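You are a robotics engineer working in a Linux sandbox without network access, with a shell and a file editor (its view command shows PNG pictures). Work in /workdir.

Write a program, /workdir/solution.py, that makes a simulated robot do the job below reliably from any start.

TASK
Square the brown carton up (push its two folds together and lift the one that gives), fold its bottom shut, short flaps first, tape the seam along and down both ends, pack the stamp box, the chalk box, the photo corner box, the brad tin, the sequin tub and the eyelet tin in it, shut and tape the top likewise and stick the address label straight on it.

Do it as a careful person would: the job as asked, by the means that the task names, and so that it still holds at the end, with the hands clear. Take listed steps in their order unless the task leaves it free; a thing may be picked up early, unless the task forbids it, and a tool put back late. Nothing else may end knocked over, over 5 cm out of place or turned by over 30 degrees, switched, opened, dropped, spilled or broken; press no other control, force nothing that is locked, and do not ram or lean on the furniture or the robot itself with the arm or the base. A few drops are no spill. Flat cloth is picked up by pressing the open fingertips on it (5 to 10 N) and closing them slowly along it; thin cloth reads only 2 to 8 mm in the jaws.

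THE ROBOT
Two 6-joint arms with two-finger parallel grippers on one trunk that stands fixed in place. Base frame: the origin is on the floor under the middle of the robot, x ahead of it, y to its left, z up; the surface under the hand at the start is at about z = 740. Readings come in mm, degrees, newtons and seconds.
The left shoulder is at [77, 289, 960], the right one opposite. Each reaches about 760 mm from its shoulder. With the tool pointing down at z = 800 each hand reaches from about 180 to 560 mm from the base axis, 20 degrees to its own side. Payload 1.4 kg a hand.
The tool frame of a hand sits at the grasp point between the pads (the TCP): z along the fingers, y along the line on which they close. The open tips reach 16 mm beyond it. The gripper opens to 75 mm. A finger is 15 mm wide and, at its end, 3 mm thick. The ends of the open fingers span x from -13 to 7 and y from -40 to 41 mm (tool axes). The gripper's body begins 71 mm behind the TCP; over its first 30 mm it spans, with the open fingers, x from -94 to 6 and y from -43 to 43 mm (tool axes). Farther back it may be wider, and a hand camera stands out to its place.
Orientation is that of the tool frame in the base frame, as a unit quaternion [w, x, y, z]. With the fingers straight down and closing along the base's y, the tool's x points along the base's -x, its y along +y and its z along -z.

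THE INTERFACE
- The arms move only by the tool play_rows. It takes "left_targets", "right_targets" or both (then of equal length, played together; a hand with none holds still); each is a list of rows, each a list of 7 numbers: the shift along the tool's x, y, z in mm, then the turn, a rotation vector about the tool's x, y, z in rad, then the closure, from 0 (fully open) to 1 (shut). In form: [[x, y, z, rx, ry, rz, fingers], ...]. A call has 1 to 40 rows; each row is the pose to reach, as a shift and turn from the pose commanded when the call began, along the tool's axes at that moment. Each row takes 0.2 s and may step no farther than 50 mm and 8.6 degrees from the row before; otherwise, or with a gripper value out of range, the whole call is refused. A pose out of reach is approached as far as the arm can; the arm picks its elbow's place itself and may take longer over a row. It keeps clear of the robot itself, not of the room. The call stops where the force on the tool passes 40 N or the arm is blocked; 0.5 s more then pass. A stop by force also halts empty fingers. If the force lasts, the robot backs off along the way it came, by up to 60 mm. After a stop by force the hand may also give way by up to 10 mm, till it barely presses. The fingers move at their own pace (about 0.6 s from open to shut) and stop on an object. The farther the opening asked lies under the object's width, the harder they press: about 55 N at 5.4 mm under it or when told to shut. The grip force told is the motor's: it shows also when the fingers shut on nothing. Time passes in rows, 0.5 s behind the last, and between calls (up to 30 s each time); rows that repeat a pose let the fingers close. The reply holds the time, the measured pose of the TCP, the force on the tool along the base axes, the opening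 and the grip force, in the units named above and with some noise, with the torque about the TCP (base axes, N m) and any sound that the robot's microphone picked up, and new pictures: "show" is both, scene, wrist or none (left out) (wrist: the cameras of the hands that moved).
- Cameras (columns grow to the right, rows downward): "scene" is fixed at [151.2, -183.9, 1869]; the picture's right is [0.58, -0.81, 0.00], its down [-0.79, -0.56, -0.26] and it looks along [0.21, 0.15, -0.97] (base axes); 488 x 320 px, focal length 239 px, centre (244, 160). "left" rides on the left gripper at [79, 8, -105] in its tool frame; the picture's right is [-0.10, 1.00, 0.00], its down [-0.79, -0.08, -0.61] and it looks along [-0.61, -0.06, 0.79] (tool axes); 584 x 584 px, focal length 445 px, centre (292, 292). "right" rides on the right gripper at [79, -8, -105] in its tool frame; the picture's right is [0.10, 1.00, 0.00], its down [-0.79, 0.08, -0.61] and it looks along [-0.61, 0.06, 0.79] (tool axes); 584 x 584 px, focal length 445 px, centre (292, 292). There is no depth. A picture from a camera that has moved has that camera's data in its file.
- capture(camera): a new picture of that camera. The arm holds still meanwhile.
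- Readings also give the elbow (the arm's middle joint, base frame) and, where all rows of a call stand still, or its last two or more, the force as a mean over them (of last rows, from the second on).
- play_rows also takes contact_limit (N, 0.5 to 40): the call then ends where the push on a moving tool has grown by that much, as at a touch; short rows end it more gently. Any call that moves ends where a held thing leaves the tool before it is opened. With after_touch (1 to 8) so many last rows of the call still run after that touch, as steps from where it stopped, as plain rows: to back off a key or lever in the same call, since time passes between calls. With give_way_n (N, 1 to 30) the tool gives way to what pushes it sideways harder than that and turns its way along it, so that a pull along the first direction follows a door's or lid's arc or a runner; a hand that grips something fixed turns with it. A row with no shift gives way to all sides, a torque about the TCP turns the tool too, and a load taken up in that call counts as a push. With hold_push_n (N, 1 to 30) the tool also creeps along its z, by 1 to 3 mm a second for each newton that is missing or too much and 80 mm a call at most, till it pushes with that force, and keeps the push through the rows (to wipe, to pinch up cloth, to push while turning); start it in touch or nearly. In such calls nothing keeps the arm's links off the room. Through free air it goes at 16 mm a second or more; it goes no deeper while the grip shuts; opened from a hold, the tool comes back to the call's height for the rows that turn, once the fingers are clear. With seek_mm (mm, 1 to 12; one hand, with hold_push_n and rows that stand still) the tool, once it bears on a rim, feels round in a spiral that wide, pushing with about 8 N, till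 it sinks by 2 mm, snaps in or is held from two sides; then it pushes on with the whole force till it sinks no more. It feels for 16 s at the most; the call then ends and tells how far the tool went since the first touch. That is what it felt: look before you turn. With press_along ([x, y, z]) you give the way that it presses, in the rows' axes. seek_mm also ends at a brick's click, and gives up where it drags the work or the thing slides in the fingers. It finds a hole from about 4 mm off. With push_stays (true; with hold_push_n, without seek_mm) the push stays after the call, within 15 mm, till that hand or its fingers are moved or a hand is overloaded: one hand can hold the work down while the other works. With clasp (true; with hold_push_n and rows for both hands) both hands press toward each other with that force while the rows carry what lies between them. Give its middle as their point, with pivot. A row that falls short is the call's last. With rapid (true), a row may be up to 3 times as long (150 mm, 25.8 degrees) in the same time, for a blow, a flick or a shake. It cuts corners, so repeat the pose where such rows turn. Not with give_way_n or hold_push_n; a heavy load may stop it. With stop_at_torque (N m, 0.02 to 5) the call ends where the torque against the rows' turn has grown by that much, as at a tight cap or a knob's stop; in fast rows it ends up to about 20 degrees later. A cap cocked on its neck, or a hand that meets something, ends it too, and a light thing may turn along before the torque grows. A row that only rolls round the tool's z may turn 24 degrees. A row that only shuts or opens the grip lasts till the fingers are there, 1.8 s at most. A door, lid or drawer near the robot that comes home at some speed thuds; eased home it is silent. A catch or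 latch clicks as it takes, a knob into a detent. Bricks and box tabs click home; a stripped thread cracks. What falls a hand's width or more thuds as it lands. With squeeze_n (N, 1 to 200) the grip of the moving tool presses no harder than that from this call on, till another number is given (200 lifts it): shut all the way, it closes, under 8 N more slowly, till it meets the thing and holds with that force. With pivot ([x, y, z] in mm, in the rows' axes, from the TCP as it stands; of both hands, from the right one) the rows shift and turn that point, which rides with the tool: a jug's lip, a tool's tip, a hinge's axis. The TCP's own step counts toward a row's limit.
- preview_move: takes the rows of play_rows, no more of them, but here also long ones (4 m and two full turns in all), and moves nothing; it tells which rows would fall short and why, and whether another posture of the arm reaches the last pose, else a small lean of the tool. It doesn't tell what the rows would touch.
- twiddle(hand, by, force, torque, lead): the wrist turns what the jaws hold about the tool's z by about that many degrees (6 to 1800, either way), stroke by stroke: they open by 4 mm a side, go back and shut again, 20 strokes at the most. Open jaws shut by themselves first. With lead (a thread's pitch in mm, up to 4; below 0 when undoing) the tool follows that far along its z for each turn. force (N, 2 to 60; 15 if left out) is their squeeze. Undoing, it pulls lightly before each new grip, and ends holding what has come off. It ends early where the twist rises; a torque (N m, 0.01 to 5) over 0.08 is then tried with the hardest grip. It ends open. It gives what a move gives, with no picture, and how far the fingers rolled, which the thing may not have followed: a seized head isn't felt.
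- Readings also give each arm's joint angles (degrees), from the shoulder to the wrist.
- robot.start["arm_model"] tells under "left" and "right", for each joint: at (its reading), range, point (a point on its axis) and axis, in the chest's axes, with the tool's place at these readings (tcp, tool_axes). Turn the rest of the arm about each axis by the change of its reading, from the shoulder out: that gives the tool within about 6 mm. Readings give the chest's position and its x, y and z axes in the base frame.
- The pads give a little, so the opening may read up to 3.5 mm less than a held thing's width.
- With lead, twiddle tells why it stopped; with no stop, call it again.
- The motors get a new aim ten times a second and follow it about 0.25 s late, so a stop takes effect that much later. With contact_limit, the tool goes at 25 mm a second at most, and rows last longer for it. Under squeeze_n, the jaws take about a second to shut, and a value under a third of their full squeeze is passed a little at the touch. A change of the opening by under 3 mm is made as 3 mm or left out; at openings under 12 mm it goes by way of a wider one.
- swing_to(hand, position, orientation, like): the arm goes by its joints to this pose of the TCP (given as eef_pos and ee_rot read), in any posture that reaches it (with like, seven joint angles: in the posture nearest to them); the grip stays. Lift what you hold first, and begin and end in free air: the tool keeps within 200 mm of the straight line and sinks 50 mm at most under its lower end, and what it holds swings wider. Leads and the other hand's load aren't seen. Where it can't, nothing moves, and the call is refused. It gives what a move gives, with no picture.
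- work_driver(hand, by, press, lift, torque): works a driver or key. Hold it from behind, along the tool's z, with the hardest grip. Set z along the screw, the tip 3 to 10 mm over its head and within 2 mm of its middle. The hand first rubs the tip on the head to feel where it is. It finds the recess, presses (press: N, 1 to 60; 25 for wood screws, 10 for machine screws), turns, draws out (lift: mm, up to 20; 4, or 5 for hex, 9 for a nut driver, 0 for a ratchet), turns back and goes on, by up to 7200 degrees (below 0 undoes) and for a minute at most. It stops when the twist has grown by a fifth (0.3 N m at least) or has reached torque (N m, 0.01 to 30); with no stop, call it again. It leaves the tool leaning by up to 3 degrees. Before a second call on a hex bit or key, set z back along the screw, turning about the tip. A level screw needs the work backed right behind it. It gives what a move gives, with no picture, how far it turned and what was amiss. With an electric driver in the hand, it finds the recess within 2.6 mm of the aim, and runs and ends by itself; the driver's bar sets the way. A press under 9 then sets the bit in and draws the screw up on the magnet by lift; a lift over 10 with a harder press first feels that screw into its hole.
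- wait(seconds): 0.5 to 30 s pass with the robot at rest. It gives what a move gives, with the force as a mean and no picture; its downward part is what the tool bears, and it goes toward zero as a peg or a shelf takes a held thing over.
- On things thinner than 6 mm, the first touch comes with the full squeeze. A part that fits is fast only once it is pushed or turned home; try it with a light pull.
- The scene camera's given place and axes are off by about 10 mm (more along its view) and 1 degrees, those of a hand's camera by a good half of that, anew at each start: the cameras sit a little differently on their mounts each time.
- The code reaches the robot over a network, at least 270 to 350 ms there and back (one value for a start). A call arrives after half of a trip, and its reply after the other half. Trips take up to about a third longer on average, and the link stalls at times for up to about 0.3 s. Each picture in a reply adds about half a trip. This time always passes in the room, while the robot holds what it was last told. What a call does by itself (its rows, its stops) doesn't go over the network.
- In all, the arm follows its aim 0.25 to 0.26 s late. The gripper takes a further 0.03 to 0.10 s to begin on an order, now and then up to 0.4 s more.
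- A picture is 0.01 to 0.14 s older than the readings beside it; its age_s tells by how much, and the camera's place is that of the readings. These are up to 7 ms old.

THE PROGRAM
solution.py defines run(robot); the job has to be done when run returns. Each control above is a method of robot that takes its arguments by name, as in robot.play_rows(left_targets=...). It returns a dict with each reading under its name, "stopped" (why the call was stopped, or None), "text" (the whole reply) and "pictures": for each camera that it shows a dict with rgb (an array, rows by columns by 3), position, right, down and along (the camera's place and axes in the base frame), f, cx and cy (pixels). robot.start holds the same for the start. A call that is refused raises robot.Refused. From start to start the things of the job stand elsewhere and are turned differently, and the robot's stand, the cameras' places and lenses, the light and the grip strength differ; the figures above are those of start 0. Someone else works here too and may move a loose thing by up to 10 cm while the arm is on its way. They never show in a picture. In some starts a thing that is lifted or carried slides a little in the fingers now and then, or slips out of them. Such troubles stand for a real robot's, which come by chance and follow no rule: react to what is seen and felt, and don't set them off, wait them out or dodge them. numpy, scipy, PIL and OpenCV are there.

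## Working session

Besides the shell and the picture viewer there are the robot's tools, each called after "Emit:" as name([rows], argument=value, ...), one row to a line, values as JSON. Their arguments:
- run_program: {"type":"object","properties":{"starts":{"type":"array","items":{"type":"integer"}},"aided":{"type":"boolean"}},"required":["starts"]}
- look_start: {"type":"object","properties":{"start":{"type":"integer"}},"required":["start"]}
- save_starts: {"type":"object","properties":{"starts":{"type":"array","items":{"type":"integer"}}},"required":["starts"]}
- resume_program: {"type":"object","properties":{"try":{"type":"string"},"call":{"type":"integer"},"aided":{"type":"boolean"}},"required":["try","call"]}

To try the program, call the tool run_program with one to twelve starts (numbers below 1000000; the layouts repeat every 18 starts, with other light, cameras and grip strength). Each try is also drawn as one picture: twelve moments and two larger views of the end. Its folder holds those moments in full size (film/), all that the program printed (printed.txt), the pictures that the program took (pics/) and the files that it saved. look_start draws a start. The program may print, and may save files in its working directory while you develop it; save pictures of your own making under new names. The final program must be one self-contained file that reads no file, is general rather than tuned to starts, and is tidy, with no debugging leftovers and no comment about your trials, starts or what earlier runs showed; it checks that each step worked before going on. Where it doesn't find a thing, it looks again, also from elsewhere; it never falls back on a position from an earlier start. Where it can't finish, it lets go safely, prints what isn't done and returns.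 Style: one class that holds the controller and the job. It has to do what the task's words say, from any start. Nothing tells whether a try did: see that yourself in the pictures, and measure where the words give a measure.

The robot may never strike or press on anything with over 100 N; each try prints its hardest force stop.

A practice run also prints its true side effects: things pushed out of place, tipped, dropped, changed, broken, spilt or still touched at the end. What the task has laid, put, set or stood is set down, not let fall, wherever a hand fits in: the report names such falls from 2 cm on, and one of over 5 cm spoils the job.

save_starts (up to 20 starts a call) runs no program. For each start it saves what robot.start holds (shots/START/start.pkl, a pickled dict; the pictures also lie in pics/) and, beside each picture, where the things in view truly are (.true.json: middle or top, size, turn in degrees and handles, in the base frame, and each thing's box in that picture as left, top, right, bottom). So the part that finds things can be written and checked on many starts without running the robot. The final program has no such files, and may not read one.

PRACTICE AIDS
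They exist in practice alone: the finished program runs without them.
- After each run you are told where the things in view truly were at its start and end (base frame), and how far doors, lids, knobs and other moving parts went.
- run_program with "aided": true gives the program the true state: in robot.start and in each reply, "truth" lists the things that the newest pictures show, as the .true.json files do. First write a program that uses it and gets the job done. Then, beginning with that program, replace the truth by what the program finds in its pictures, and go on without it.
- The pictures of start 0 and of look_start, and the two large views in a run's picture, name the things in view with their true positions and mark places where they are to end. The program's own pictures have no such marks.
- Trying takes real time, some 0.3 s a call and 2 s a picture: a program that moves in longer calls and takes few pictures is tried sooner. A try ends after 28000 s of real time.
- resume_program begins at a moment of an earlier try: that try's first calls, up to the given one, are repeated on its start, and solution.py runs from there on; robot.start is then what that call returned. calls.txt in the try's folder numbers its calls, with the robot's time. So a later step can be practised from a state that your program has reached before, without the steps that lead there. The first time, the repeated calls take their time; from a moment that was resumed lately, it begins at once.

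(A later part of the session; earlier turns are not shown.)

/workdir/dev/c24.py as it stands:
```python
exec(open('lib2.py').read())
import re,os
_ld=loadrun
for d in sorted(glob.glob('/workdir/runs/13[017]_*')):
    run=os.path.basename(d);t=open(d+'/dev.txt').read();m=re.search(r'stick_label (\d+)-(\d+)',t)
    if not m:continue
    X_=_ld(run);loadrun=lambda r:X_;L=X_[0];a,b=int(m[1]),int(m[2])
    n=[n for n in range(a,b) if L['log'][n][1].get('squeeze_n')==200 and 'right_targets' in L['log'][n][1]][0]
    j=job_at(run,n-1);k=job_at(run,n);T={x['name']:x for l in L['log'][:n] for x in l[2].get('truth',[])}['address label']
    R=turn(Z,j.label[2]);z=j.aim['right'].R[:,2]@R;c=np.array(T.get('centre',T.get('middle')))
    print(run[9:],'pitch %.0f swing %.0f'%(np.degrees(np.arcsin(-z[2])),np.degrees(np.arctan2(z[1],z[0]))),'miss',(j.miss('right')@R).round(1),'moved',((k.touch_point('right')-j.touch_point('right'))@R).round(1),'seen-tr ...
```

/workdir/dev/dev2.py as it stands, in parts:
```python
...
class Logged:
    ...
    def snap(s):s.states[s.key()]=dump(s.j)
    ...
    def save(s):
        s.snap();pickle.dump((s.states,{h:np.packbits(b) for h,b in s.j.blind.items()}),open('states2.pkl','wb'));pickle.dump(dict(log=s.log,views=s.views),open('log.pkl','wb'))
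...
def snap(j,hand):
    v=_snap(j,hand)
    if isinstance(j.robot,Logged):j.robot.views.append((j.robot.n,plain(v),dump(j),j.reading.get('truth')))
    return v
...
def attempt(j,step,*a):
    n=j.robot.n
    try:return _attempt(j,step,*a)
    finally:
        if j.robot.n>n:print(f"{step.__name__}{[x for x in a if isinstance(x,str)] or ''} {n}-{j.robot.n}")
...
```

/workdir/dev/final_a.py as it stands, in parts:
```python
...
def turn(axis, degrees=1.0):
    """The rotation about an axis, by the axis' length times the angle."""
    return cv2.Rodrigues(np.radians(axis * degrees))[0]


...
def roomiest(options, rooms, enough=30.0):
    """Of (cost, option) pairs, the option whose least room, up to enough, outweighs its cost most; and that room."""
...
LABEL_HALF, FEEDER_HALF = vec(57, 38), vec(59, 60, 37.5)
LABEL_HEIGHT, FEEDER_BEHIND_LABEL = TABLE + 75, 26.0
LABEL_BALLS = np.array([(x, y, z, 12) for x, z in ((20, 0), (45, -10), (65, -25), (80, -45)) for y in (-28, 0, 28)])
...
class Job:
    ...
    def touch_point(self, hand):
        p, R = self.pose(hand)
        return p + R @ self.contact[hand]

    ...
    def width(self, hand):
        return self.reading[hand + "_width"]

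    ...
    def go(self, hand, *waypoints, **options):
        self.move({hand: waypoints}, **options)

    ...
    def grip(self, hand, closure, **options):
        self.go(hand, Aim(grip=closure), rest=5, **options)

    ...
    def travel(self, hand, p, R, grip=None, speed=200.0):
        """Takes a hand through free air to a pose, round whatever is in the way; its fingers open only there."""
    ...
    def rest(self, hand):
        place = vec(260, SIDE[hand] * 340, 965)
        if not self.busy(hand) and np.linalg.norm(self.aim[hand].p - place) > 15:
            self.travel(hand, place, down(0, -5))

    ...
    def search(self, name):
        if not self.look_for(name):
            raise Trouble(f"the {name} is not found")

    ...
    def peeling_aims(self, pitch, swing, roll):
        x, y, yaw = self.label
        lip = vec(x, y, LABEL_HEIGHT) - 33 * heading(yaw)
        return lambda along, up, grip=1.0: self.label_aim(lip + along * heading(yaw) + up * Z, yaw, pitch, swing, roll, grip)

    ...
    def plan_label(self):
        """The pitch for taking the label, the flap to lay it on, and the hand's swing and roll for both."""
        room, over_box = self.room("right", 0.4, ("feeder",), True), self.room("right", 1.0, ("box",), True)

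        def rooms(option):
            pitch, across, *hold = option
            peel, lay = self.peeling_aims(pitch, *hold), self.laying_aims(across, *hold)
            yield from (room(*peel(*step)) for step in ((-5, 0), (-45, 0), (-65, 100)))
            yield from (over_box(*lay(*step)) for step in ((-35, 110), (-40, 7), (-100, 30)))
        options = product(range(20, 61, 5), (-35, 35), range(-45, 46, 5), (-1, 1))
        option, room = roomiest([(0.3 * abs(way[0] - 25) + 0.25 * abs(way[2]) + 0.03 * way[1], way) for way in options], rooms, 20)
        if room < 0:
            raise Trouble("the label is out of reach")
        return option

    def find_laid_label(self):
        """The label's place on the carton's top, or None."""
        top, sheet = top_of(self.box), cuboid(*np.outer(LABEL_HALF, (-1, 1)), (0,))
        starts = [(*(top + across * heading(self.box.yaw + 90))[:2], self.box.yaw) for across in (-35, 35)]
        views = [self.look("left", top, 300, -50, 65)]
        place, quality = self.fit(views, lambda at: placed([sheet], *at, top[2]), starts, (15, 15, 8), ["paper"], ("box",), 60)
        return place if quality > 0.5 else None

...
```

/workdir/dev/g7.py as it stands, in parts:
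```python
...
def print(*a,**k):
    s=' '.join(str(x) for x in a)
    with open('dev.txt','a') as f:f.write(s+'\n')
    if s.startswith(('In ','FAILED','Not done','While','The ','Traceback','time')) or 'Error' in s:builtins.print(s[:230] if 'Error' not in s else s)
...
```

```bash
cd /workdir; grep -n "def go(" -A62 src/*.py | cut -d- -f3- | head -120; grep -n "def grip(" -A16 src/*.py | cut -d- -f3-
```

```text
src/d_motion.py:243:    def go(self, hand, *waypoints, **options):
        self.move({hand: waypoints}, **options)

    def both(self, *stages, **options):
        """Moves the hands together through stages, each of which holds the left one's aim and the right one's."""
        self.move(dict(zip(HANDS, zip(*stages))), **options)

    def grip(self, hand, closure, **options):
        self.go(hand, Aim(grip=closure), rest=5, **options)

    # -------------------------------------------------------------- free space

    def body(self, hand):
        aim = self.aim[hand]
        tool = np.vstack([hand_balls(aim.grip), self.held[hand].balls])
        return arm_balls(self.arm[hand], inverse(self.arm[hand], aim.p, aim.R)[0], tool)

    def obstacles(self, ignore=()):
        return stacked([block for name, block in self.blocks.items() if not name.startswith(ignore)])

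    def gauge(self, hand, grip, ignore=(), alone=False):
        """A function of a hand's joint angles that gives its gaps: to things, to the robot and, unless alone, to the other arm.

        The robot itself keeps the bare arms apart by their commands; a load hangs less surely than a hand.
        """
        other, bare, blocks = OTHER[hand], len(hand_balls(grip)), self.obstacles(ignore)
        own, load = np.vstack([hand_balls(grip), self.held[hand].balls]), slice(bare, -len(ARM_RADII))
        theirs, led = self.body(other), arm_balls(RATED[other], self.command[other], hand_balls(self.aim[other].grip))

        def gaps(q):
            balls = arm_balls(self.arm[hand], q, own)
            found = [gap_to_blocks(balls, blocks), outreach(q) - 50, gap_to_robot(self.arm[hand], balls) - self.wariness]
            if not alone:
                found += [gap_between(balls, theirs) - 15, gap_between(np.delete(balls, load, 0), led) - 20 - self.wariness]
                found += [gap_between(balls[load], theirs) - 35] if self.held[hand].name == "gun" else []
            return np.array(found)
        return gaps

    def room(self, hand, grip, ignore=(), alone=False):
        """A function of a hand's pose that tells the room around it; below 0 where it touches or is out of reach."""
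        gaps = self.gauge(hand, grip, ignore, alone)

        def room(p, R, *_):
            q, reach = inverse(self.arm[hand], p, R)
            return min(*gaps(q), 3 * reach) if reach > 0 else 3 * reach - 10
        return room

    def travel(self, hand, p, R, grip=None, speed=200.0):
        """Takes a hand through free air to a pose, round whatever is in the way; its fingers open only there."""
        arm, now = self.arm[hand], self.aim[hand]
        grip = now.grip if grip is None else grip
        start, (goal, reach) = inverse(arm, now.p, now.R)[0], inverse(arm, p, R)
        if reach < 0:
            raise NoWay(f"the {hand} hand cannot reach {np.round(p)}")
        gaps = self.gauge(hand, now.grip)
        way = find_way(start, goal, gaps, self.random, 22) or find_way(start, goal, gaps, self.random, 11)
        if way is None:
            raise NoWay(f"the {hand} hand finds no way to {np.round(p)}")
        self.trim[hand] = np.zeros(6)
        waypoints = [Aim(*forward(arm, q)[:2], max(grip, now.grip), NO_PUSH) for q in way[1:]]
        self.go(hand, *waypoints, Aim(grip=grip), speed=speed, rest=4 if grip < now.grip else 2, arcs=True)
src/d_motion.py:250:    def grip(self, hand, closure, **options):
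        self.go(hand, Aim(grip=closure), rest=5, **options)

    # -------------------------------------------------------------- free space

    def body(self, hand):
        aim = self.aim[hand]
        tool = np.vstack([hand_balls(aim.grip), self.held[hand].balls])
        return arm_balls(self.arm[hand], inverse(self.arm[hand], aim.p, aim.R)[0], tool)

    def obstacles(self, ignore=()):
        return stacked([block for name, block in self.blocks.items() if not name.startswith(ignore)])

    def gauge(self, hand, grip, ignore=(), alone=False):
        """A function of a hand's joint angles that gives its gaps: to things, to the robot and, unless alone, to the other arm.

        The robot itself keeps the bare arms apart by their commands; a load hangs less surely than a hand.
```

```bash
cd /workdir/dev; OMP_NUM_THREADS=1 timeout 500 python c24.py; ls /workdir/runs/140_start105 | head; grep -n -i "stop" /workdir/runs/140_start105/calls.txt | head; wc -l /workdir/runs/140_start105/calls.txt; for s in 95 91 104; do echo $s; grep -n -i "stop" /workdir/runs/140_start$s/calls.txt | cut -c1-250 | head -5;  wc -l /workdir/runs/140_start$s/calls.txt; done
```

```text
36 pitch 32 swing -42 miss [-0.1 -0.2  1.2] moved [ 7.2 -8.6 14.4] seen-true [-2.   2.8] [  8.1 -35.8   2. ] 
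38 pitch 30 swing -35 miss [-0.3  0.2 -0.4] moved [ 5.5 -7.  12.2] seen-true [-0.1  0.6] [  4.  -33.3   0.8] 
39 pitch 35 swing 0 miss [ 0.  -0.  -0.6] moved [ 8.7 -3.6 11. ] seen-true [-1.8  1.2] [  4.1 -36.8  -0.5] 
40 pitch 25 swing -0 miss [-0.6 -1.9  1.2] moved [ 3.  -0.3  5.2] seen-true [-2.   0.7] [ -1.3 -36.8  -0.6] 
41 pitch 25 swing -0 miss [-0.5  1.5 -1.1] moved [ 3.3 -0.3  7. ] seen-true [0.5 1.6] [ -2.9 -40.6  -1.7] 
42 pitch 25 swing 0 miss [-1.   0.2  0.1] moved [ 4.  -1.4  6.9] seen-true [0.8 1.8] [ -0.4 -39.2  -0.2] 
43 pitch 25 swing 0 miss [ 0.5  2.5 -0.4] moved [2.2 0.5 5.1] seen-true [0.4 0.9] [ -7.3 -39.9  -1.3] 
44 pitch 25 swing 0 miss [-1.8 -0.4 -2. ] moved [ 3.6  1.2 10. ] seen-true [-2.4  2.1] [ -1.5 -39.7   0.4] 
49 pitch 25 swing -6 miss [-1.5  0.1 -1.4] moved [4.9 0.8 7. ] seen-true [1.7 1.4] [ -0.7 -41.3  -2.8] 
52 pitch 25 swing 0 miss [ 1.4 -0.2  1.5] moved [2.2 0.1 5.1] seen-true [-1.   0.2] [ -5.8 -39.9  -0.3] 
54 pitch 32 swing -42 miss [ 1.5  0.8 -0.7] moved [ 6.4 -9.8 15.1] seen-true [-1.7  2.1] [  5.3 -36.5   2.6] 
55 pitch 40 swing -0 miss [-0.4  1.7 -1.4] moved [ 8.3 -5.4 16.9] seen-true [-0.2  0.2] [ -1.6 -35.    1.5] STOP
56 pitch 39 swing -47 miss [ 0.2 -2.2  3.3] moved [ 6.6 -7.3 14.8] seen-true [ 0.4 -0.2] [  1.3 -31.1   3.3] 
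57 pitch 35 swing -0 miss [-0.1 -0.9  1.9] moved [ 4.9 -0.5  6.6] seen-true [-1.7  1.9] [ -4.  -39.7  -0.4] 
63 pitch 25 swing -0 miss [-1.1 -0.4 -1.9] moved [3.7 1.4 6.8] seen-true [-0.4  1.1] [ -5.2 -41.   -1.2] 
64 pitch 25 swing 0 miss [-1.1  1.2 -1.3] moved [ 3.4 -0.6  8.7] seen-true [-0.1  0.7] [ -4.8 -43.6  -0.1] 
65 pitch 35 swing 0 miss [-1.2  1.1 -3.3] moved [ 9.8 -2.8 13.7] seen-true [-1.2  2. ] [  0.7 -35.   -0.5] 
66 pitch 25 swing -0 miss [ 0.5 -2.2  2.1] moved [ 1.6 -0.4  2.1] seen-true [-0.5  0.9] [ -4.  -34.9  -0.8] 
67 pitch 25 swing -6 miss [2.  2.7 6.9] moved [-0.3 -0.6 -1.4] seen-true [1.9 1.1] [ -5.6 -42.   -0.8] 
68 pitch 25 swing -0 miss [-1.2 -2.3 -3.8] moved [ 3.9 -1.1  9.9] seen-true [-1.5  1.3] [ -0.8 -37.3  -0.1] 
69 pitch 25 swing -11 miss [-0.2  1.2 -1.1] moved [ 2.6 -0.4  7.2] seen-true [2.2 2.3] [ -5.6 -39.8  -0.6] STOP
79 pitch 25 swing 0 miss [-0.6  0.1 -0.2] moved [2.3 0.4 5.6] seen-true [-0.1  0.6] [ -5.6 -37.3  -0.3] 
calls.txt
film
film.png
pics
printed.txt
solution.py
725 /workdir/runs/140_start105/calls.txt
95
746 /workdir/runs/140_start95/calls.txt
91
853 /workdir/runs/140_start91/calls.txt
104
742 /workdir/runs/140_start104/calls.txt
```

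```bash
cd /workdir; cat dev/mk2.sh; cat dev/gs.py; echo ------; cat dev/g7.py; echo ------; cat src/y_job.py src/z_run.py
```

```text
#!/bin/bash
cd /workdir/dev; cat ../src/[a-y]_*.py dev2.py "$@" > /workdir/solution.py; python3 -m py_compile /workdir/solution.py
def steps_until(j,last,verbose={}):
    for i,(tag,f,*args) in enumerate(j.steps()+[('tidy',j.tidy_up)]):
        if getattr(j,'stage',0)<=i<=last:
            j.stage=i;VERBOSE[0]=verbose.get(i,0)
            if not j.attempt(f,*args):print('FAILED',i,tag);break
            j.stage=i+1
    print('time',j.reading['time'])
------
import builtins
def print(*a,**k):
    s=' '.join(str(x) for x in a)
    with open('dev.txt','a') as f:f.write(s+'\n')
    if s.startswith(('In ','FAILED','Not done','While','The ','Traceback','time')) or 'Error' in s:builtins.print(s[:230] if 'Error' not in s else s)
def gun_err(j,tag):
    if 'truth' not in j.reading:return
    j.note(j.robot.capture(camera='scene'));t=j.robot.T.get('red tape gun')
    if t and t['n']==j.robot.n and 'handles' in t:
        p,R=j.pose('left');h=j.held['left'];G=R@h.axes;o=p+R@h.origin
        print('  gun',tag,'handle',(t['handles'][0]-o)@G,'middle',(t['centre']-o)@G-GUN_MIDDLE,'tilt',t['tilt'])
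    t=j.robot.T.get('carton')
    if t and t['n']==j.robot.n:
        e=min((t['centre']-panels(j.box)[f'box wall {k}'].centre for k in(1,3)),key=np.linalg.norm);print('  boxoff',tag,e@turn(Z,j.box.yaw),round(wrap(t['yaw']-j.box.yaw,180),1))
_roll=Job.roll
def roll(j,*a,**k):
    _roll(j,*a,**k);print('   ',j.robot.n,a[1:3],j.roller().round(),j.steering.round(),np.round(j.reading['left_wrist_force']@turn(Z,j.box.yaw)))
    if a[1:3] in((-131,-44),(-80,12),(80,12)):gun_err(j,a[1])
Job.roll=roll
_bl=Job.is_taped
def bl(j):b=_bl(j);print('  taped',b);return b
Job.is_taped=bl
_cf=Job.crack_folds
def cf(j,d):print('  crack',d);return _cf(j,d)
Job.crack_folds=cf
_li=Job.look_inside
def li(j):_li(j);print('  inside',[n for n in ITEMS if n in j.blocks and within(plan_of(j.box),j.blocks[n].centre[:2])])
Job.look_inside=li
_fl=Job.find_laid_label
def fl(j):p=_fl(j);print('  label',p if p is None else np.r_[(vec(*p[:2],0)-top_of(j.box))@turn(Z,j.box.yaw)[:,:2],p[2]-j.box.yaw]);return p
Job.find_laid_label=fl
_bd=Job.bend
def bd(j,*a):
    g=_bd(j,*a);l=[x[2] for x in j.robot.log[-6:] if x[0]=='play_rows'];print('  bend',a,g,'calls',[round(max(r['left_width'],0) if 'left_targets' in k else r['right_width']) for n,k,r in j.robot.log[-6:] if n=='play_rows']);return g
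Job.bend=bd
def experiment(j):
    steps_until(j,27)
    if j.stage<27:j.attempt(j.tidy_up)
_hf=Job.hold_flaps
def hf(j,*a):
    try:_hf(j,*a)
    finally:print('  held',(j.touch_point('right')-top_of(j.box))@turn(Z,j.box.yaw),vec(*a),'place',j.taping_place)
Job.hold_flaps=hf
------

    # ----------------------------------------------------------------- the job

    def back_off(self, hand):
        """Opens a hand's fingers a little unless they carry something, and draws it back where there is most room."""
        self.adopt(hand, self.command[hand])
        if not self.held[hand].name and self.width(hand) > 2:
            self.grip(hand, min(self.aim[hand].grip, opening(self.width(hand) + 20)), squeeze_n=200)
        p, R, grip, _ = self.aim[hand]
        room, back = self.room(hand, grip), -R[:, 2]
        ways = (Z, back, back + Z, back * [1, 1, 0] + 1e-6, SIDE[hand] * Y, SIDE[hand] * Y + Z)
        shifts = [(0, 0 * Z)] + [(0, 50 * unit(way)) for way in ways]
        shift = roomiest(shifts, lambda shift: (room(p + part * shift, R) + 20 * (1 - part) for part in (1, 0.5)))[0]
        self.go(hand, Aim(p + shift), speed=60)

    def let_go(self):
        """Takes all pushes off and backs both hands off; a hand that the other one hems in tries again after it."""
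        for hand in HANDS:
            if self.has_dropped(hand) or f"({hand} hand): the held thing left" in self.reading.get("text", ""):
                self.held[hand], self.drop = NOTHING, vec(*self.pose(hand)[0][:2], TABLE)
            if not self.held[hand].name:
                self.contact[hand] = FINGERTIP
        with suppress(Trouble):
            self.move({hand: [Aim(push=NO_PUSH)] for hand in HANDS})
        hemmed = set(HANDS)
        for hand in 2 * HANDS:
            with suppress(Trouble):
                if hand in hemmed:
                    self.back_off(hand)
                    hemmed.remove(hand)

    def attempt(self, step, *args):
        """Does a step, and tells whether it worked; after a trouble it lets go, looks at the carton again and tries anew."""
        self.wariness = 0.0
        for tries in range(8):
            try:
                for hand in HANDS:
                    self.affirm(hand)
                if tries and self.doubts is not None:
                    self.inspect(self.box, *self.doubts)
                self.doubts = None if self.box is None or step in (self.stick_label, self.check_label, self.tidy_up) else []
                step(*args)
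                return True
            except (Trouble, ValueError) as trouble:
                print(f"In {step.__name__}, {trouble}.")
                self.let_go()
        return False

    def tidy_up(self):
        """Puts down what the hands still hold, lays the tape gun back and draws both hands back."""
        for name in filter(self.carrier, ITEMS):
            self.set_aside(name)
        if self.gun_home is not None:
            if "gun" not in self.blocks:
                self.park_gun()
            if np.linalg.norm(gun_place(self.blocks["gun"]) - self.gun_home) > 30:
                self.return_gun()
        for hand in HANDS:
            self.rest(hand)

    def steps(self):
        """The job's steps in their order, each with what it is called and its arguments."""
        closing = lambda end: [(f"folding the {end}'s short flaps", self.fold_short_flaps), (f"folding the {end}'s long flaps", self.fold_long_flaps),
                               (f"taping the {end}", self.tape_seam)]
        return [("finding the things", self.find_things), ("moving the tape gun aside", self.park_gun),
                *[(f"moving the {name} aside", self.clear_away, name) for name in ITEMS],
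                ("squaring the carton up", self.square_up), ("standing it bottom up", self.stand_up), *closing("bottom"),
                ("turning it upright", self.turn_upright), ("turning it for packing", self.turn_for_packing),
                *[(f"packing the {name}", self.pack, name) for name in ITEMS], ("looking into the carton", self.check_packing), *closing("top"),
                ("sticking the label on", self.stick_label), ("getting the label straight", self.check_label)]

    def work(self):
        undone = []
        for title, *step in self.steps():
            if undone or not self.attempt(*step):
                undone.append(title)
        if not self.attempt(self.tidy_up):
            undone.append("tidying up")
        print(f"Not done: {', '.join(undone)}." if undone else "The carton is packed, taped and labelled.")


def run(robot):
    Job(robot).work()
```

```bash
cd /workdir; sed -n 30,60p src/f_find.py; grep -n "def look(" -A32 src/*.py | sed 's/^src\/[a-z_]*.py-[0-9]*-//'
```

```text
        else:
            solid, yaws, spread = cuboid(*np.outer(size[:2], (-0.5, 0.5)), (0, size[2])), [(0,), (60,), (120,)], (12, 12, 20)
        fits = [self.fit(views, lambda at: placed([solid], *at, z=TABLE), [(*place, *yaw) for yaw in yaws], spread, [colour], (name,)) for place in places]
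        place, quality = max(fits, key=lambda found: found[1])
        if quality > 0.55:
            self.blocks[name] = Block(vec(*place[:2], TABLE + size[2] / 2), turn(Z, 0 if is_round(name) else place[2]), size / 2)
        return quality > 0.55

    def find_label(self, views):
        """Finds the feeder, and on it the label, whose free end points toward the robot."""
        ignore = ("feeder",)
        x, y = self.spot(views, ["slate"], TABLE + 45, 120, ignore)
        solid = cuboid(*np.outer(FEEDER_HALF[:2], (-1, 1)), (TABLE, LABEL_HEIGHT))
        (x, y, yaw), quality = self.fit(views, lambda at: placed([solid], *at), [(x, y, 0), (x, y, 45)], (20, 20, 15), ["slate"], ignore)
        if quality < 0.5:
            return False
        yaw = wrap(yaw, 90)
        self.blocks["feeder"] = Block(vec(x, y, TABLE + FEEDER_HALF[2]), turn(Z, yaw), FEEDER_HALF)
        sheet = cuboid(*np.outer(LABEL_HALF, (-1, 1)), (LABEL_HEIGHT,))
        start = vec(*(vec(x, y, 0) - FEEDER_BEHIND_LABEL * heading(yaw))[:2], yaw)
        place, quality = self.fit(views, lambda at: placed([sheet], *at), [start], (4, 4, 3), ["paper"], ignore, 8)
        self.label = place if quality > 0.5 else None
        self.blocks["feeder label"] = Block(vec(*place[:2], LABEL_HEIGHT), turn(Z, place[2]), vec(*LABEL_HALF, 0) + 4)
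        return quality > 0.5

    def find(self, name, views):
        finders = {"leaflet": self.find_leaflet, "gun": self.find_gun, "feeder": self.find_label}
        return finders[name](views) if name in finders else self.find_item(name, views)

    def look_for(self, name):
        """Whether a thing is found where it was last seen, or else anywhere on the table."""
src/e_look.py:34:    def look(self, hand, *sight):
        self.face(hand, *sight)
        return self.snap(hand)

    def mask(self, view, colours):
        """The pixels of a view that have one of the colours."""
        if not view.masks:
            red, blue, bright = tints(view.rgb)
            red, blue = red - self.cast[view.hand][0], blue - self.cast[view.hand][1]
            strength, direction = np.hypot(red, blue), np.degrees(np.arctan2(blue, red))
            for name, (least, most, way, tolerance) in COLOURS.items():
                view.masks[name] = (strength > least) & (strength < most) & (np.abs(wrap(direction - way)) < tolerance) & (bright > 25)
            lit = np.percentile(bright[~self.blind[view.hand]], 75)
            view.masks["paper"] = (strength < 9) & (bright > 0.68 * lit)
            view.masks["slate"] = (strength < 14) & (bright < 0.48 * lit)
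            view.masks["glare"] = view.rgb.min(axis=2) > 247
        return np.any([view.masks[name] for name in colours], axis=0)

    def redness_at(self, view, points, normals):
        """The red tint at some points of surfaces; nan where the view does not show them."""
        eye, axes = self.camera(view)
        (f, cx, cy), seen = view.lens, (points - eye) @ axes
        where = (seen[:, :2] / seen[:, 2:] * f + [cx - 0.5, cy - 0.5]).T[::-1]
        red = np.where(self.blind[view.hand], np.nan, tints(view.rgb)[0])
        rays = (points - eye) / np.linalg.norm(seen, axis=1)[:, None]
        shown = ((rays * normals).sum(axis=1) < -0.2) & self.unhidden(view, rays, ("box", "leaflet", "gun", "feeder", *ITEMS)) & (seen[:, 2] > 0)
        return np.where(shown, ndimage.map_coordinates(red, where, order=0, cval=np.nan), np.nan)

    def unhidden(self, view, rays, ignore):
        """Which rays of a view meet neither the robot nor a known thing other than those to ignore."""
        eye = self.camera(view)[0]
        blocks = [b for name, b in self.blocks.items() if not name.startswith(ignore + ("table", "wall"))] + ROBOT_BLOCKS[:1]
        balls = view.other[:, :3] - eye
```

```bash
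cd /workdir/dev; cat > g9.py <<'E'
def experiment(j):
    j.attempt(j.find_things)
    j.rest('left');j.search('feeder')
    room=j.room("right",0.4,("feeder",),True)
    def rooms(o):
        peel=j.peeling_aims(*o)
        yield from (room(*peel(*s)) for s in ((-5,0),(-45,0),(-65,100)))
    for want in (25,40):
        o,r=roomiest([(2*abs(w[0]-want)+0.25*abs(w[1]),w) for w in product(range(20,61,5),range(-45,46,5),(-1,1))],rooms,20)
        peel=j.peeling_aims(*o);R=turn(Z,j.label[2])
        j.travel("right",*peel(-45,0,0.4)[:3])
        j.go("right",peel(-28,0,0.4),speed=60,rest=3,exact=True)
        j.go("right",peel(-6,0,0.4),speed=40,rest=3,exact=True)
        a=j.touch_point('right');j.snap('right')
        for g in (0.7,0.9,1.0):
            with suppress(Trouble):j.grip('right',g,squeeze_n=200)
            print(o,g,((j.touch_point('right')-a)@R).round(1),np.round(j.reading['right_wrist_force']@R),j.width('right'));j.snap('right')
        j.grip('right',0.4);j.go('right',peel(-45,0,0.4),speed=40)
E
./mk2.sh g9.py; grep -n "def run" -A22 dev2.py
```

```text
40:def run(robot):
41-    robot=Logged(robot);j=Job(robot);robot.j=j;j.resumed=False
42-    if robot.start['time']>0:
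43-        import glob
44-        k=np.array(robot.key());best=(9,None)
45-        for f in sorted(glob.glob('/workdir/runs/*/states2.pkl'))[::-1]:
46-            S,blind=pickle.load(open(f,'rb'))
47-            for kk,v in S.items():
48-                d=np.abs(np.array(kk)-k).max()
49-                if d<best[0]:best=(d,v,blind,f)
50-            if best[0]<1.1:break
51-        if best[1] is None:print('NO STATE')
52-        else:restore(j,*best[1:3]);print('state',best[0],best[3]);j.resumed=True
53-    try:experiment(j)
54-    except Exception:print('\n'.join(l for l in traceback.format_exc().split('\n') if not l.startswith('    '))[-700:])
55-    robot.save()
56-_fit_box=Job.fit_box
57-def fit_box(j,V,g,w):
58-    b,q=_fit_box(j,V,g,w);j.lastq=q
59-    if q<.9:print(f'    fit n{len(V)} wide{int(w)} q{q:.2f}',vec(*b[:3],b.skew),b.upper)
60-    return b,q
61-Job.fit_box=fit_box
62-def flaps(j):
```

Emit:
run_program(starts=[55,69], aided=true)

```text
start 55: the program ran to its end; ended at 146 s after 64 calls; force stops 0; side effects: none; picture: runs/141_start55/film.png
truly, at the start (base frame, mm): brown carton middle [325.0, 70.0, 743.0], turned -90.0 degrees; stamp box middle [219.0, -313.0, 755.0], turned 95.0 degrees; brown carton inside top [280.0, 70.0, 825.0], turned -90.0 degrees; chalk box middle [358.0, -280.0, 751.0], turned -110.0 degrees; photo corner box middle [498.0, -302.0, 757.0], turned 98.0 degrees; brad tin middle [348.0, -384.0, 752.0], turned -78.0 degrees; sequin tub middle [362.0, -471.0, 759.0], turned 23.0 degrees; eyelet tin middle [542.0, 438.0, 755.0], turned 54.0 degrees; address label middle [445.0, -408.0, 815.0], turned -90.0 degrees; brown carton left bottom flap middle [238.0, 100.0, 750.0], turned to 0.0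 degrees (shut 90.0, open 0.0); brown carton front bottom flap middle [234.0, 70.0, 743.0], turned to 0.0 degrees (shut 90.0, open 0.0); brown carton left wall middle [325.0, 100.0, 750.0], turned to 2.0 degrees (shut 90.0, open 0.0); brown carton back bottom flap middle [234.0, -90.0, 753.0], turned to 0.0 degrees (shut 90.0, open 0.0); brown carton back wall middle [325.0, -90.0, 753.0], turned to 178.0 degrees (shut 90.0, open 0.0); brown carton left top flap middle [412.0, 100.0, 750.0], turned to 0.0 degrees (shut 90.0, open 0.0); brown carton front top flap middle [416.0, 70.0, 743.0], turned to 0.0 degrees (shut 90.0, open 0.0)
truly, at the end (base frame, mm): brown carton middle [325.0, 70.0, 743.0], turned -90.0 degrees; stamp box middle [219.0, -313.0, 755.0], turned 95.0 degrees; brown carton inside top [280.0, 70.0, 825.0], turned -90.0 degrees; chalk box middle [358.0, -280.0, 751.0], turned -110.0 degrees; photo corner box middle [498.0, -302.0, 757.0], turned 98.0 degrees; brad tin middle [348.0, -384.0, 752.0], turned -78.0 degrees; sequin tub middle [362.0, -471.0, 759.0], turned 23.0 degrees; eyelet tin middle [542.0, 438.0, 755.0], turned 54.0 degrees; address label middle [447.0, -408.0, 815.0], turned -90.0 degrees; label feeder middle [471.0, -408.0, 777.0], turned -90.0 degrees; red tape gun middle [349.0, 272.0, 769.0], turned 0.0 degrees; brown carton back wall middle [325.0, -90.0, 753.0], turned to 178.0 degrees (shut 90.0, open 0.0); brown carton left bottom flap middle [238.0, 100.0, 750.0], turned to 0.0 degrees (shut 90.0, open 0.0); brown carton back top flap middle [416.0, -90.0, 753.0], turned to 0.0 degrees (shut 90.0, open 0.0); brown carton left wall middle [325.0, 100.0, 750.0], turned to 2.0 degrees (shut 90.0, open 0.0); brown carton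 back bottom flap middle [234.0, -90.0, 753.0], turned to 0.0 degrees (shut 90.0, open 0.0)
truly, parts that move: brown carton left bottom flap turns from 90 (shut) to 0 (open) degrees: 0 at the start, 0 to 0 on the way, 0 at the end; brown carton front bottom flap turns from 90 (shut) to 0 (open) degrees: 0 at the start, 0 to 0 on the way, 0 at the end; brown carton left wall turns from 90 (shut) to 0 (open) degrees: 2 at the start, 2 to 2 on the way, 2 at the end; brown carton back bottom flap turns from 90 (shut) to 0 (open) degrees: 0 at the start, 0 to 0 on the way, 0 at the end; brown carton back wall turns from 90 (shut) to 0 (open) degrees: 178 at the start, 178 to 178 on the way, 178 at the end; brown carton left top flap turns from 90 (shut) to 0 (open) degrees: 0 at the start, 0 to 0 on the way, 0 at the end; brown carton front top flap turns from 90 (shut) to 0 (open) degrees: 0 at the start, 0 to 0 on the way, 0 at the end; brown carton back top flap turns from 90 (shut) to 0 (open) degrees: 0 at the start, 0 to 0 on the way, 0 at the end
find_things 0-35
(25, 15, 1) 0.7 [ 0.4 -0.   0.1] [-5.  3.  5.] 23.0
(25, 15, 1) 0.9 [ 0.2  0.1 -0.4] [-4.  0.  5.] 8.0
(25, 15, 1) 1.0 [ 3.2 -0.8  7.5] [-5.  1.  5.] 0.2
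(40, 0, 1) 0.7 [ 0.   0.3 -1.2] [-6.  2.  3.] 22.3
(40, 0, 1) 0.9 [-2.   0.6 -3.2] [-8.  2.  6.] 8.8
(40, 0, 1) 1.0 [-1.8  0.6 -2.7] [-8.  1.  5.] 8.5

start 69: the program ran to its end; ended at 161 s after 66 calls; force stops 0; side effects: none; picture: runs/141_start69/film.png
truly, at the start (base frame, mm): brown carton middle [472.0, 37.0, 743.0], turned -79.0 degrees; stamp box middle [415.0, -396.0, 755.0], turned -94.0 degrees; brown carton inside top [429.0, 29.0, 825.0], turned -79.0 degrees; chalk box middle [637.0, -282.0, 751.0], turned 91.0 degrees; photo corner box middle [495.0, -282.0, 757.0], turned -118.0 degrees; brad tin middle [481.0, -530.0, 752.0], turned -146.0 degrees; sequin tub middle [560.0, -465.0, 759.0], turned -102.0 degrees; eyelet tin middle [629.0, 436.0, 755.0], turned -117.0 degrees; address label middle [685.0, -430.0, 815.0], turned -74.0 degrees; brown carton back bottom flap middle [412.0, -137.0, 753.0], turned to 0.0 degrees (shut 90.0, open 0.0); brown carton left bottom flap middle [381.0, 51.0, 750.0], turned to 0.0 degrees (shut 90.0, open 0.0); brown carton front bottom flap middle [383.0, 20.0, 743.0], turned to 0.0 degrees (shut 90.0, open 0.0); brown carton back wall middle [502.0, -120.0, 753.0], turned to 178.0 degrees (shut 90.0, open 0.0); brown carton left wall middle [467.0, 67.0, 750.0], turned to 2.0 degrees (shut 90.0, open 0.0); brown carton back top flap middle [592.0, -103.0, 753.0], turned to 0.0 degrees (shut 90.0, open 0.0); brown carton left top flap middle [553.0, 83.0, 750.0], turned to 0.0 degrees (shut 90.0, open 0.0)
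truly, at the end (base frame, mm): brown carton middle [472.0, 37.0, 743.0], turned -79.0 degrees; stamp box middle [415.0, -396.0, 755.0], turned -94.0 degrees; brown carton inside top [429.0, 29.0, 825.0], turned -79.0 degrees; chalk box middle [637.0, -282.0, 751.0], turned 91.0 degrees; photo corner box middle [495.0, -282.0, 757.0], turned -118.0 degrees; brad tin middle [481.0, -530.0, 752.0], turned -146.0 degrees; sequin tub middle [560.0, -465.0, 759.0], turned -102.0 degrees; eyelet tin middle [629.0, 436.0, 755.0], turned -117.0 degrees; address label middle [693.0, -430.0, 815.0], turned -71.0 degrees; label feeder middle [710.0, -423.0, 777.0], turned -74.0 degrees; brown carton right top flap middle [594.0, -133.0, 746.0], turned to -0.0 degrees (shut 90.0, open 0.0); brown carton back wall middle [502.0, -120.0, 753.0], turned to 178.0 degrees (shut 90.0, open 0.0); brown carton back top flap middle [592.0, -103.0, 753.0], turned to 0.0 degrees (shut 90.0, open 0.0); brown carton back bottom flap middle [412.0, -137.0, 753.0], turned to 0.0 degrees (shut 90.0, open 0.0); brown carton left bottom flap middle [381.0, 51.0, 750.0], turned to 0.0 degrees (shut 90.0, open 0.0); brown carton left wall middle [467.0, 67.0, 750.0], turned to 2.0 degrees (shut 90.0, open 0.0)
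truly, parts that move: brown carton back bottom flap turns from 90 (shut) to 0 (open) degrees: 0 at the start, 0 to 0 on the way, 0 at the end; brown carton left bottom flap turns from 90 (shut) to 0 (open) degrees: 0 at the start, 0 to 0 on the way, 0 at the end; brown carton front bottom flap turns from 90 (shut) to 0 (open) degrees: 0 at the start, 0 to 0 on the way, 0 at the end; brown carton back wall turns from 90 (shut) to 0 (open) degrees: 178 at the start, 178 to 178 on the way, 178 at the end; brown carton left wall turns from 90 (shut) to 0 (open) degrees: 2 at the start, 2 to 2 on the way, 2 at the end; brown carton back top flap turns from 90 (shut) to 0 (open) degrees: 0 at the start, 0 to 0 on the way, 0 at the end; brown carton left top flap turns from 90 (shut) to 0 (open) degrees: 0 at the start, 0 to 0 on the way, 0 at the end; brown carton front top flap turns from 90 (shut) to 0 (open) degrees: 0 at the start, 0 to 0 on the way, 0 at the end
find_things 0-35
(25, -10, 1) 0.7 [ 0.8 -0.2  0.2] [-7.  5.  4.] 23.0
(25, -10, 1) 0.9 [ 1.  -0.  -0.1] [-7.  5.  5.] 8.2
(25, -10, 1) 1.0 [ 2.9 -1.4  6.6] [-8.  4.  5.] 0.4
(40, -10, -1) 0.7 [ 0.2  0.1 -0.9] [-9.  4.  2.] 21.8
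  TEXT 61 stopped in row 3 (right hand): the held thing left the tool; the commanded pose is now the measured one
(40, -10, -1) 0.9 [ 3.1 -3.1  4.3] [1. 0. 1.] 7.0
(40, -10, -1) 1.0 [11.3 -5.6 21.1] [ 0. -0.  0.] 0.4
```

```bash
cd /workdir; cp dev/final_a.py solution.py; python - <<'E'
from PIL import Image
import glob
rows=[]
for s in (55,69):
    f=sorted(glob.glob(f'runs/141_start{s}/pics/*right.png'))[-8:]
    rows+= [f[:4],f[4:]]
W=Image.new('RGB',(4*380,4*300))
for r,fs in enumerate(rows):
    for c,f in enumerate(fs):
        W.paste(Image.open(f).crop((102,200,482,500)),(c*380,r*300))
W.save('v/a.png');print(rows)
E
```

```text
[['runs/141_start55/pics/057_right.png', 'runs/141_start55/pics/060_right.png', 'runs/141_start55/pics/062_right.png', 'runs/141_start55/pics/064_right.png'], ['runs/141_start55/pics/072_right.png', 'runs/141_start55/pics/074_right.png', 'runs/141_start55/pics/077_right.png', 'runs/141_start55/pics/080_right.png'], ['runs/141_start69/pics/061_right.png', 'runs/141_start69/pics/063_right.png', 'runs/141_start69/pics/065_right.png', 'runs/141_start69/pics/068_right.png'], ['runs/141_start69/pics/075_right.png', 'runs/141_start69/pics/077_right.png', 'runs/141_start69/pics/080_right.png', 'runs/141_start69/pics/082_right.png']]
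```

View /workdir/v/a.png

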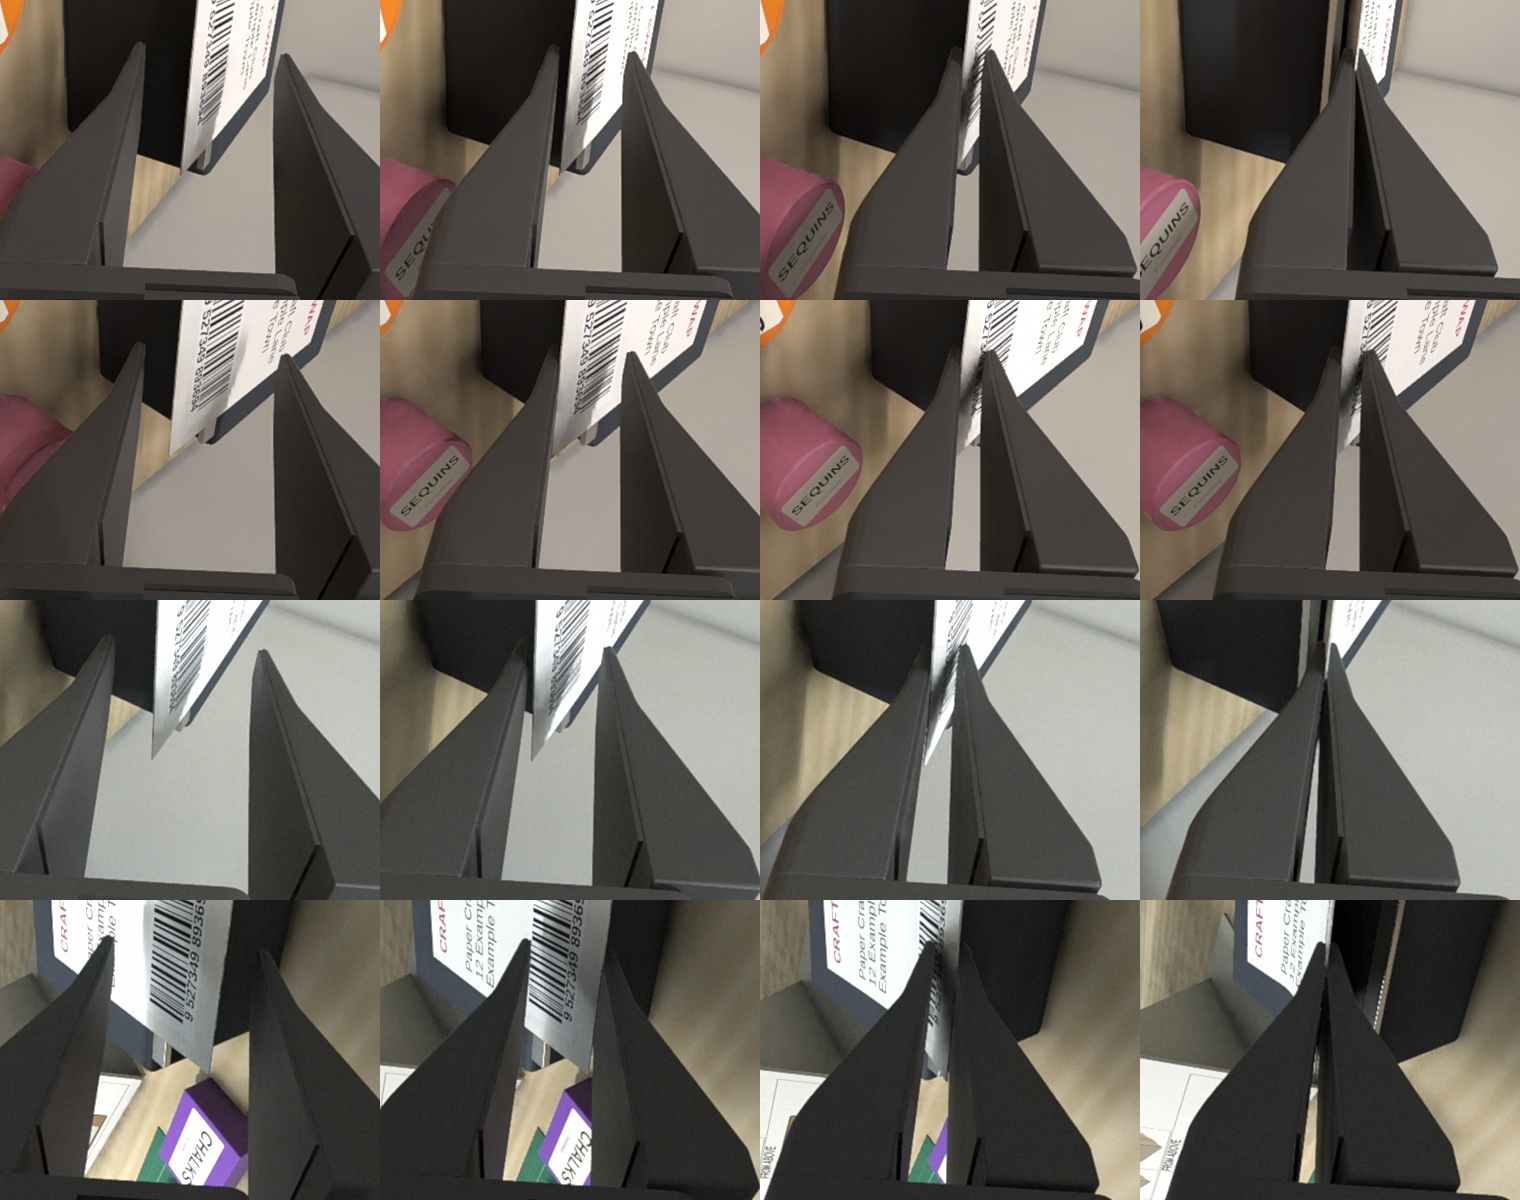

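```bash
cd /workdir; sed -i 's/options = product(range(20, 61, 5), (-35, 35), range(-45, 46, 5), (-1, 1))/options = product(range(20, 61, 5), LABEL_PLACES, range(-45, 46, 5), (-1, 1))/; s/self.box.yaw) for across in (-35, 35)\]/self.box.yaw) for across in LABEL_PLACES]/' src/l_label.py
sed -i 's/^LABEL_HEIGHT, FEEDER_BEHIND_LABEL = TABLE + 75, 26.0$/&\nLABEL_PLACES = (-32, 32)  # across the seam/' src/c_things.py
sed -n 48,62p src/c_things.py; cat src/*.py > solution.py; diff solution.py dev/final_a.py; cd dev; (OMP_NUM_THREADS=1 timeout 560 python t2.py 26 27 0 1 2 3 4 5 6 7 8 9 10 11 12 13 14 15 16 17 2>&1 | cut -c1-200 | tail -40)
```

```text
GUN_HEIGHT = TABLE + 29
ROLL, ROLLER, GUN_MIDDLE = vec(130, 27, 0), vec(235, -32.5, 0), vec(93.5, 18, 0)
GUN_PARTS = [cuboid((-59, 69), (-10, 10), (-15, 15)), drum(*ROLL[:2], 37, 24, 26)]
GUN_BALLS = np.array([(x, 0, 0, 20) for x in (-45, -15, 15, 45)]
                     + [(*(ROLL + 30 * heading(a))[:2], z, 27) for a in range(0, 360, 45) for z in (-8, 8)]
                     + [(x, y, z, r) for x, y, r in ((235, -32.5, 14), (222, -15, 11), (205, -12, 18)) for z in (-17, 0, 17)])
GUN_WEIGHT = (4.5, vec(90, 12, 0))

LABEL_HALF, FEEDER_HALF = vec(57, 38), vec(59, 60, 37.5)
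LABEL_HEIGHT, FEEDER_BEHIND_LABEL = TABLE + 75, 26.0
LABEL_PLACES = (-32, 32)  # across the seam
LABEL_BALLS = np.array([(x, y, z, 12) for x, z in ((20, 0), (45, -10), (65, -25), (80, -45)) for y in (-28, 0, 28)])
LEAFLET_LEAN, LEAFLET_HALF = 25.0, vec(30, 210, 146)

# The carton: where its middle is, which way its seam runs, how it is tipped (a rotation), the angle between
452d451
< LABEL_PLACES = (-32, 32)  # across the seam
2073c2072
<         options = product(range(20, 61, 5), LABEL_PLACES, range(-45, 46, 5), (-1, 1))
---
>         options = product(range(20, 61, 5), (-35, 35), range(-45, 46, 5), (-1, 1))
2082c2081
<         starts = [(*(top + across * heading(self.box.yaw + 90))[:2], self.box.yaw) for across in LABEL_PLACES]
---
>         starts = [(*(top + across * heading(self.box.yaw + 90))[:2], self.box.yaw) for across in (-35, 35)]
0 1596s cpu0
1 <27 tidy_up {robot: 1}> 1436s cpu0
2 1553s cpu0
3 1507s cpu0
4 1550s cpu0
5 1530s cpu0
6 1465s cpu0
7 1532s cpu0
8 1486s cpu0
9 1485s cpu0
10 1526s cpu0
11 1486s cpu0
12 1502s cpu0
13 1530s cpu0
14 1520s cpu0
15 1454s cpu0
16 1512s cpu0
17 <27 tidy_up {robot: 1}> 1504s cpu0
```

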